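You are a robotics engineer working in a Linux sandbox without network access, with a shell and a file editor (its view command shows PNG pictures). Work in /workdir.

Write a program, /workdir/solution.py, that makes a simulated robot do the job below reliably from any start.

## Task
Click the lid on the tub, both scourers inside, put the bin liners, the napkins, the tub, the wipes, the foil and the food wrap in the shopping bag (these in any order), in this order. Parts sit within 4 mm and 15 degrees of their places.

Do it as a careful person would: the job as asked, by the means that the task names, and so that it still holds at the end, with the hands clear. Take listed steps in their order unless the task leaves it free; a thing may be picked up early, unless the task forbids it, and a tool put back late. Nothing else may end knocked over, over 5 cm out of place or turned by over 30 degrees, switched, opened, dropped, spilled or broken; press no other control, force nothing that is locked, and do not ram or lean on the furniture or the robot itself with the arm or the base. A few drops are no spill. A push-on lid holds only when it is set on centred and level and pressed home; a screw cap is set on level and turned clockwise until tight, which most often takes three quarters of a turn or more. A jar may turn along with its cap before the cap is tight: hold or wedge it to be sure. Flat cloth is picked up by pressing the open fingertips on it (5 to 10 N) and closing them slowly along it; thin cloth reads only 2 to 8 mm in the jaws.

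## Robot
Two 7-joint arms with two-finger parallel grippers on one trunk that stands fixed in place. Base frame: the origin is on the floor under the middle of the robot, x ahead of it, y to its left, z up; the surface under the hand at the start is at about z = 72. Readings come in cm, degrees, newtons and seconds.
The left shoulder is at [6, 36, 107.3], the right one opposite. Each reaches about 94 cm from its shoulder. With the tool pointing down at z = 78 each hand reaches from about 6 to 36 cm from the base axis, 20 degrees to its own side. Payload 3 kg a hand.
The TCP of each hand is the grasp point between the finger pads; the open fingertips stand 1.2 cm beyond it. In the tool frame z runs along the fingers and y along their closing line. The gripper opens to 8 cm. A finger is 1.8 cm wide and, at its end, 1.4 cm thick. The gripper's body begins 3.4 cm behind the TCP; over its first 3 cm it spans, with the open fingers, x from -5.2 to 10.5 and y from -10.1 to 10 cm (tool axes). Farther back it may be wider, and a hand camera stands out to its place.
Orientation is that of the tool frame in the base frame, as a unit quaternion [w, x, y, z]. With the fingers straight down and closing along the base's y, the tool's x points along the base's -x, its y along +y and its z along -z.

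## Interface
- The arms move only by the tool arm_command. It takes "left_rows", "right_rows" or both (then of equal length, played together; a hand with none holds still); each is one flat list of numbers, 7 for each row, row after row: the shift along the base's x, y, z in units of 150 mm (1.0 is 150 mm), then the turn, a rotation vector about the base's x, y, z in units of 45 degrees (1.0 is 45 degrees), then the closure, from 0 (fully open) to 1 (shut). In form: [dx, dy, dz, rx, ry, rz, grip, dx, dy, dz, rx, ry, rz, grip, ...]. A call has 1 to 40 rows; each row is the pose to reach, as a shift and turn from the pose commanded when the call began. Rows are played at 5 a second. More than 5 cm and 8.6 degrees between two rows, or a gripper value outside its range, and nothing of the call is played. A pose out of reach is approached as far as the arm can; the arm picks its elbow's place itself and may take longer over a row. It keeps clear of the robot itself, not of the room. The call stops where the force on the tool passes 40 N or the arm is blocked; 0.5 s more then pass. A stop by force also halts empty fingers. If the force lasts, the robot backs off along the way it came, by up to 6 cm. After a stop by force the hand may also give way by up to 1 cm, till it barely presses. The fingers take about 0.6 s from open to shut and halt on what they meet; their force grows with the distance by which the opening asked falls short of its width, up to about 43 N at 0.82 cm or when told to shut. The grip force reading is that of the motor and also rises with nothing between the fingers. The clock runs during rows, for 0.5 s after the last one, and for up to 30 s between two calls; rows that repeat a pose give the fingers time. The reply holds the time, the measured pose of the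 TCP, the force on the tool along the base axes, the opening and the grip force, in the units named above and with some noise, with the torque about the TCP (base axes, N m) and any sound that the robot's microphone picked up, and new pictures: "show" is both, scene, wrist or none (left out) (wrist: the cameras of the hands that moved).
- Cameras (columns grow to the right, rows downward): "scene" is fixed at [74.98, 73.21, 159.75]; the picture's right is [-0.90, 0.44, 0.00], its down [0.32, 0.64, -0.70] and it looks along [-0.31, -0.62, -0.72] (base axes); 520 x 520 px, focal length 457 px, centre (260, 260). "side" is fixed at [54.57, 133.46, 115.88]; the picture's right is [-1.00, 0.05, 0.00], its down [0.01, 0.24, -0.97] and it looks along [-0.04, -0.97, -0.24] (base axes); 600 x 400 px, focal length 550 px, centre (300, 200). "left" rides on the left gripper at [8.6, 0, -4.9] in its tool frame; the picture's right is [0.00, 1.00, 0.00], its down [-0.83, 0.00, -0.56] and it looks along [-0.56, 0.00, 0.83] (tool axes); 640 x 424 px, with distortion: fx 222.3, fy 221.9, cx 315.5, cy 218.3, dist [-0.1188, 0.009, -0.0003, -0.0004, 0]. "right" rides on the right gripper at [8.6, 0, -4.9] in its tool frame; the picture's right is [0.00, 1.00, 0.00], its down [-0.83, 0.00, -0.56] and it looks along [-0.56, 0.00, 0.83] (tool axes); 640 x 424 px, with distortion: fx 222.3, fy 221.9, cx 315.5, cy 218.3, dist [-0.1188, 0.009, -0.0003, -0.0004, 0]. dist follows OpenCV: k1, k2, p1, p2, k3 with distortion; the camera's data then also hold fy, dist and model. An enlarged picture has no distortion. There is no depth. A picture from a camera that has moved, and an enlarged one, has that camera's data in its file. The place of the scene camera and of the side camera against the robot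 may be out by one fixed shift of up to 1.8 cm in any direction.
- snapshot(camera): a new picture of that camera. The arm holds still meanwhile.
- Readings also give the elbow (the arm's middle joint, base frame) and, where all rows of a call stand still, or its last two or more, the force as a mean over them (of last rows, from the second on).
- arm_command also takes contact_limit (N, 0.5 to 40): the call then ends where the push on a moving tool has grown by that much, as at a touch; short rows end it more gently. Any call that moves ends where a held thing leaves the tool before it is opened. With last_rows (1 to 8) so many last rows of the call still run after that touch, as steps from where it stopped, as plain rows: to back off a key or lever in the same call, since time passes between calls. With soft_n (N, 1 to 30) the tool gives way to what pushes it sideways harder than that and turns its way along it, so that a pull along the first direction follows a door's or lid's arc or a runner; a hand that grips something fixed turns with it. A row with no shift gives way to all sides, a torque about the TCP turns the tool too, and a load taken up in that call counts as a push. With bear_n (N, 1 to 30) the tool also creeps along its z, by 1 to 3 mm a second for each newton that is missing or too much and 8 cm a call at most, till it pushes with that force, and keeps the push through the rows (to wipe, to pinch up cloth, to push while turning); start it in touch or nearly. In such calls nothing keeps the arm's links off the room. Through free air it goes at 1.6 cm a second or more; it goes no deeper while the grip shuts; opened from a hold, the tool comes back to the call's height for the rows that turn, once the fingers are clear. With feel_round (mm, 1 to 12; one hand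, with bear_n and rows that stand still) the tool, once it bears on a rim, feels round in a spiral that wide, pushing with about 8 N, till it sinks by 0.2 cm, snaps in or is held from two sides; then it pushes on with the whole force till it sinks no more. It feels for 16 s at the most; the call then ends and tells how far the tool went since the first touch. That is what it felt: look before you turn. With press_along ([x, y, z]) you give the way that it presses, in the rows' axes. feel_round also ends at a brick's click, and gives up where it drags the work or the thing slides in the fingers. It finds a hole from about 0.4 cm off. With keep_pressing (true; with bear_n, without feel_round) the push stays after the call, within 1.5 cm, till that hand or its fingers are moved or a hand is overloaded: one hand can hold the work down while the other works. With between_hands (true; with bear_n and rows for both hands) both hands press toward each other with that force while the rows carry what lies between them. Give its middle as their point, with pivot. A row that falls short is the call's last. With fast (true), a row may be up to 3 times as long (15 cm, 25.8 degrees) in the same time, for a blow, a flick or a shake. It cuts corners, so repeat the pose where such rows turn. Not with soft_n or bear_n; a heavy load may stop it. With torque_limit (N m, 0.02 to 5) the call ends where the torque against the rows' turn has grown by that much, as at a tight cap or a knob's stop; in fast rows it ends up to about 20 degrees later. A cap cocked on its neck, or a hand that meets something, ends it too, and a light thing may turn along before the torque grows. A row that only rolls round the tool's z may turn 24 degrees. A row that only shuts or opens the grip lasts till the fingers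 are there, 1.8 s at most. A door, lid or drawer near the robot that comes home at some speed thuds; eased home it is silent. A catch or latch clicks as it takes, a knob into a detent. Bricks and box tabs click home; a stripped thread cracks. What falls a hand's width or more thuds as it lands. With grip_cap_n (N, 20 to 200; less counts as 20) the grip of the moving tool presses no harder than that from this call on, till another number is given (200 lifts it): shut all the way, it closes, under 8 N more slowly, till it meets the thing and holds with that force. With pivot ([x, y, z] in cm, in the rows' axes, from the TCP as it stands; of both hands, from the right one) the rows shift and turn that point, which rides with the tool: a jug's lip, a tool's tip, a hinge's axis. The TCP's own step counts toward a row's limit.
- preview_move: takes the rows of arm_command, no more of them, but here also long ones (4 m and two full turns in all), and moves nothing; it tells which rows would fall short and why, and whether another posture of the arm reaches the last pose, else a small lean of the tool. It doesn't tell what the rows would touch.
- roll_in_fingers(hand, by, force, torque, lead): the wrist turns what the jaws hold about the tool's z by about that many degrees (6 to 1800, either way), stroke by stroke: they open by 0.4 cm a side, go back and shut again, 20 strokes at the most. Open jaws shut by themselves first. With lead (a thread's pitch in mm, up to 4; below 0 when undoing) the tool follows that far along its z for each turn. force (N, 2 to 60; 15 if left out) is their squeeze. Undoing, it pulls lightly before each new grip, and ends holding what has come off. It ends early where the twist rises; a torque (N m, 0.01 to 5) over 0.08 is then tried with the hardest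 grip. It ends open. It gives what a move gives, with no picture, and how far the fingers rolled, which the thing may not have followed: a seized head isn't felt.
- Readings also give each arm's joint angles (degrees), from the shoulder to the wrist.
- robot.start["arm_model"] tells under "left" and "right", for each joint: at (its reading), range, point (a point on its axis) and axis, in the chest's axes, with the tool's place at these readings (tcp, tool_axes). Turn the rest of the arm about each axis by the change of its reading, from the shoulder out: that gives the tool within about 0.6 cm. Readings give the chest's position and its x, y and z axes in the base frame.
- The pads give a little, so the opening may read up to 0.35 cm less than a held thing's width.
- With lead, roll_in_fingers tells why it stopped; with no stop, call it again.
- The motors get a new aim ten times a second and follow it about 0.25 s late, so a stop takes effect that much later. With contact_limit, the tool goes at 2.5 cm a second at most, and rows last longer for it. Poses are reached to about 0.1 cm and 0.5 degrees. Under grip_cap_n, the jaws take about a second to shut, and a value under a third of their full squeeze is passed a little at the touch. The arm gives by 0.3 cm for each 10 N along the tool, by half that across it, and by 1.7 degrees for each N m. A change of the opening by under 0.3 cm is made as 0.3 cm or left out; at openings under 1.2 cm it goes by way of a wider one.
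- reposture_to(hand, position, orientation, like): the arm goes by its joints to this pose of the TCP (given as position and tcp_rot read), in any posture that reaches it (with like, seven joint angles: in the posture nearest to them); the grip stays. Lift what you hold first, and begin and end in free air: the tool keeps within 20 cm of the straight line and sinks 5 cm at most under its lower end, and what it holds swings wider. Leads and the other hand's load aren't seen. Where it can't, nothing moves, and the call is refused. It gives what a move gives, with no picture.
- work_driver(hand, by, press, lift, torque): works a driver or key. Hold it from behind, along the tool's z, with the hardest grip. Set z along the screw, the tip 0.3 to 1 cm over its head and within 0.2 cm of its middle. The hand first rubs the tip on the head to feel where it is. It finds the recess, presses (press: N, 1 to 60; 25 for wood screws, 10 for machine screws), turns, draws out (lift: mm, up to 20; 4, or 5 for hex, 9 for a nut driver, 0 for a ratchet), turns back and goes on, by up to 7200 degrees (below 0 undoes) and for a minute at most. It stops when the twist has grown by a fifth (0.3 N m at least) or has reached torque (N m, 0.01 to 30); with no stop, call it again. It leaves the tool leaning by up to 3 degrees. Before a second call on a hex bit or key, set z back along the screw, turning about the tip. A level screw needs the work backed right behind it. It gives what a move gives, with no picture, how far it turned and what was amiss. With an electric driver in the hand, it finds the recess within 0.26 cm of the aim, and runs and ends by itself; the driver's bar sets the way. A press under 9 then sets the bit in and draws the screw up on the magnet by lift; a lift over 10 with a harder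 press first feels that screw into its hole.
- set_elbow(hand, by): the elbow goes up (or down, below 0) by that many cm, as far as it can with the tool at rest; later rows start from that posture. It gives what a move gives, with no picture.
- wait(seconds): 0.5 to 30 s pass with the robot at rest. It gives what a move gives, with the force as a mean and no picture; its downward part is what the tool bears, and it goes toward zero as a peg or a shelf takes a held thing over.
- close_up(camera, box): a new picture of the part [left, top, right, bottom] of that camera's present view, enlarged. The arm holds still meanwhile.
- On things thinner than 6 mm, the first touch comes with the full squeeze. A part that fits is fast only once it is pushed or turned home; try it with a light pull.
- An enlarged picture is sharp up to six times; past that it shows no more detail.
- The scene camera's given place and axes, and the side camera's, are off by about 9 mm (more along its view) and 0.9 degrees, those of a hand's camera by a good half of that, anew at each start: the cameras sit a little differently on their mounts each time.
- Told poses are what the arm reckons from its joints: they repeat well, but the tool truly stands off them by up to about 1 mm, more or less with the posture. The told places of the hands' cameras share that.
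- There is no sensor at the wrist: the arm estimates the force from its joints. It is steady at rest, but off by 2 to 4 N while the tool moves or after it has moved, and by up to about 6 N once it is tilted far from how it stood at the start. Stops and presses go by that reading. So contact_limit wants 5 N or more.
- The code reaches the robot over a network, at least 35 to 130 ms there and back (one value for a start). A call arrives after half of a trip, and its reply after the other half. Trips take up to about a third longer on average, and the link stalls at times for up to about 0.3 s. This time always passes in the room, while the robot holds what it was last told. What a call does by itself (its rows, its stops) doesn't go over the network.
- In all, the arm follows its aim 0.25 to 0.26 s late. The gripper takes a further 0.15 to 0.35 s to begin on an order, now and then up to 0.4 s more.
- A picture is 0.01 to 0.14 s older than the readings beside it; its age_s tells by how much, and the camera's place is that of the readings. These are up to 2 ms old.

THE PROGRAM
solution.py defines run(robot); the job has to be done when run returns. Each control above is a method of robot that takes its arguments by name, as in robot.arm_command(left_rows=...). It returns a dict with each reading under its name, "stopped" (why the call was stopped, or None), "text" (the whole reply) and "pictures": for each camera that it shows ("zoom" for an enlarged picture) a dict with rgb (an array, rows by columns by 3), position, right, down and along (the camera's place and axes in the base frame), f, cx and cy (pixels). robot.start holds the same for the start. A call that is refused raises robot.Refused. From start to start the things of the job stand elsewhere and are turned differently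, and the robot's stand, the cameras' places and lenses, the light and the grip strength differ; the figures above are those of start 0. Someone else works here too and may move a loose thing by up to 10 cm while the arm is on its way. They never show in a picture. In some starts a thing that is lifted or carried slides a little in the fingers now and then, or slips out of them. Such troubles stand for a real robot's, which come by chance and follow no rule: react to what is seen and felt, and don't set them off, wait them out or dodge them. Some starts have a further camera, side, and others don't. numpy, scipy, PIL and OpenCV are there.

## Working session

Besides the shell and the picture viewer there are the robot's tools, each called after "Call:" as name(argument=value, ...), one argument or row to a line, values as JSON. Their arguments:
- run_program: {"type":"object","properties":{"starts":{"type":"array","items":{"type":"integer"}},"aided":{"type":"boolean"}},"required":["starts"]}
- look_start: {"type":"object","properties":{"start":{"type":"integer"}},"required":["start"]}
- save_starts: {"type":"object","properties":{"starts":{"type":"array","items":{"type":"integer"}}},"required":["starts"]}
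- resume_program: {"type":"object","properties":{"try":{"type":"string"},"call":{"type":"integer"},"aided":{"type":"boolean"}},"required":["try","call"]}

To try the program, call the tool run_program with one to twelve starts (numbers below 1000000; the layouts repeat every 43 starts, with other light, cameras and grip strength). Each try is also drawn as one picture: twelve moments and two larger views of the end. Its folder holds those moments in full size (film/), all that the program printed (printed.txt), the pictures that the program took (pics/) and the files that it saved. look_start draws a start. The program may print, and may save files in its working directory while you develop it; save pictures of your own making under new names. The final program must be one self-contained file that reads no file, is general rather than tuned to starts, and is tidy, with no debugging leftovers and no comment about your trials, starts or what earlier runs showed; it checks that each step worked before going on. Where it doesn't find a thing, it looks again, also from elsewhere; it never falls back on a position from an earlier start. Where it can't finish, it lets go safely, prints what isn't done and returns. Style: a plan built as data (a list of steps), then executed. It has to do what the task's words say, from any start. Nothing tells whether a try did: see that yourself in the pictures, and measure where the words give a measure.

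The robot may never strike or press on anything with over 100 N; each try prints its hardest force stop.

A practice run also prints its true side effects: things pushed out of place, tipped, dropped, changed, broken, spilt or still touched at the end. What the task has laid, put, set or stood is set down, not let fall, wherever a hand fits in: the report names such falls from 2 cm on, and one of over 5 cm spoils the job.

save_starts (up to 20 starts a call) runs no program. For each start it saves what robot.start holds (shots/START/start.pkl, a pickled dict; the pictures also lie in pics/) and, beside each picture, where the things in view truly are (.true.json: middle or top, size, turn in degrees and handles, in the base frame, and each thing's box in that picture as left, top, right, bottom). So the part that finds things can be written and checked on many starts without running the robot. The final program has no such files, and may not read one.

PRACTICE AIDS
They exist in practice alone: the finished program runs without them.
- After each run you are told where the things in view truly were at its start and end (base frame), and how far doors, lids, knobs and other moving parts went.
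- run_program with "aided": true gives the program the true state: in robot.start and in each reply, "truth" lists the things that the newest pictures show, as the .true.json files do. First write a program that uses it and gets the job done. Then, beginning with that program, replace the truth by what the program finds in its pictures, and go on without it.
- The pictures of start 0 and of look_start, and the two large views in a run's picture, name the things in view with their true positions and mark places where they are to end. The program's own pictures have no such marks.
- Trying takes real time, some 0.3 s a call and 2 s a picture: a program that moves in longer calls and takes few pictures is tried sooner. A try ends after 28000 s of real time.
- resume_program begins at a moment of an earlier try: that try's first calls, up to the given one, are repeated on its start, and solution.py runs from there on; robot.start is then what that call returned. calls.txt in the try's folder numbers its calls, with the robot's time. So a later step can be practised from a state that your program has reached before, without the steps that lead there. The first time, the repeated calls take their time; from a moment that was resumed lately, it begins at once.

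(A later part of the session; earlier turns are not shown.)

View /tmp/a.png

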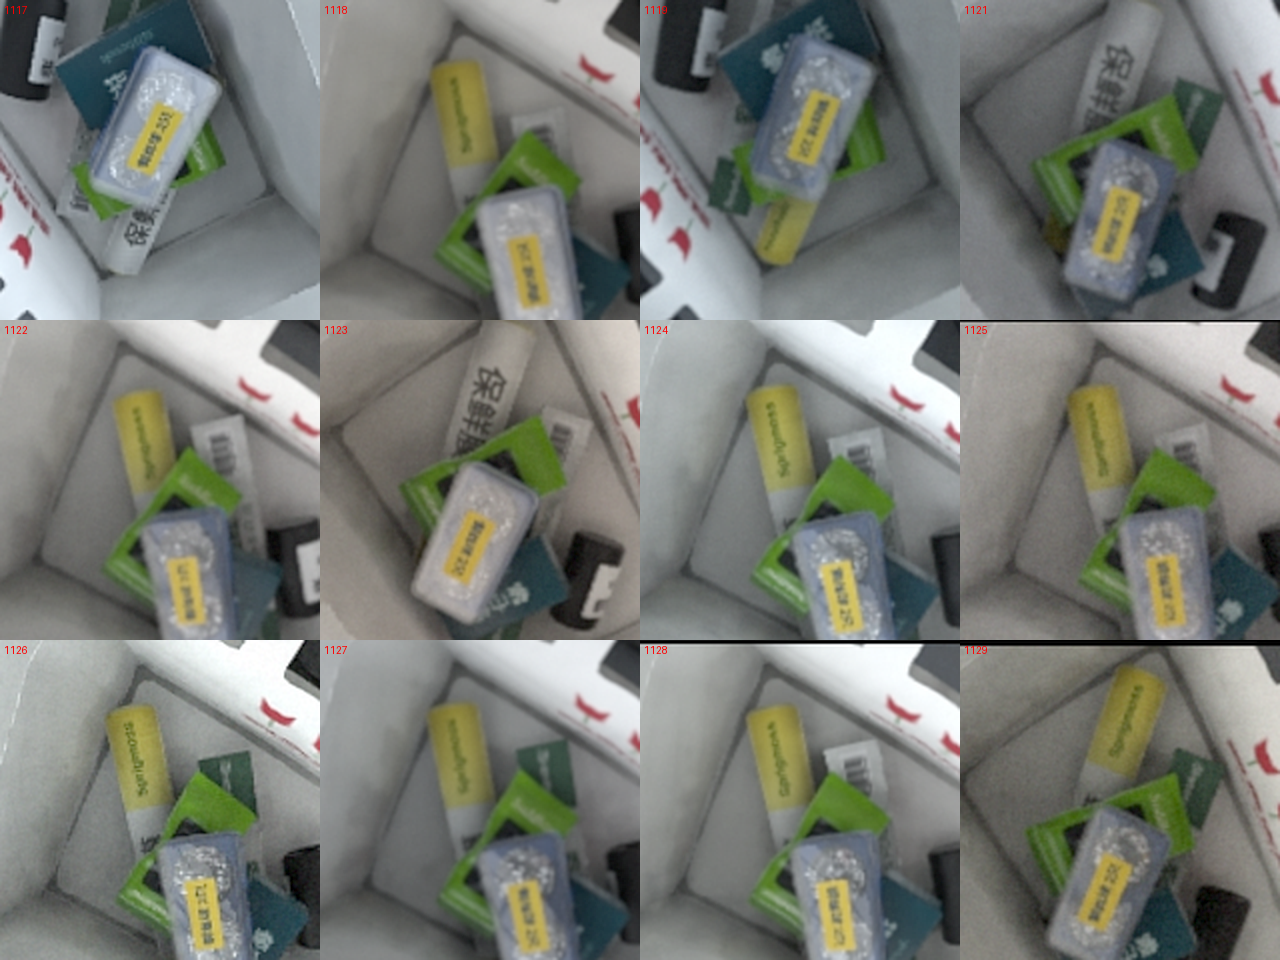

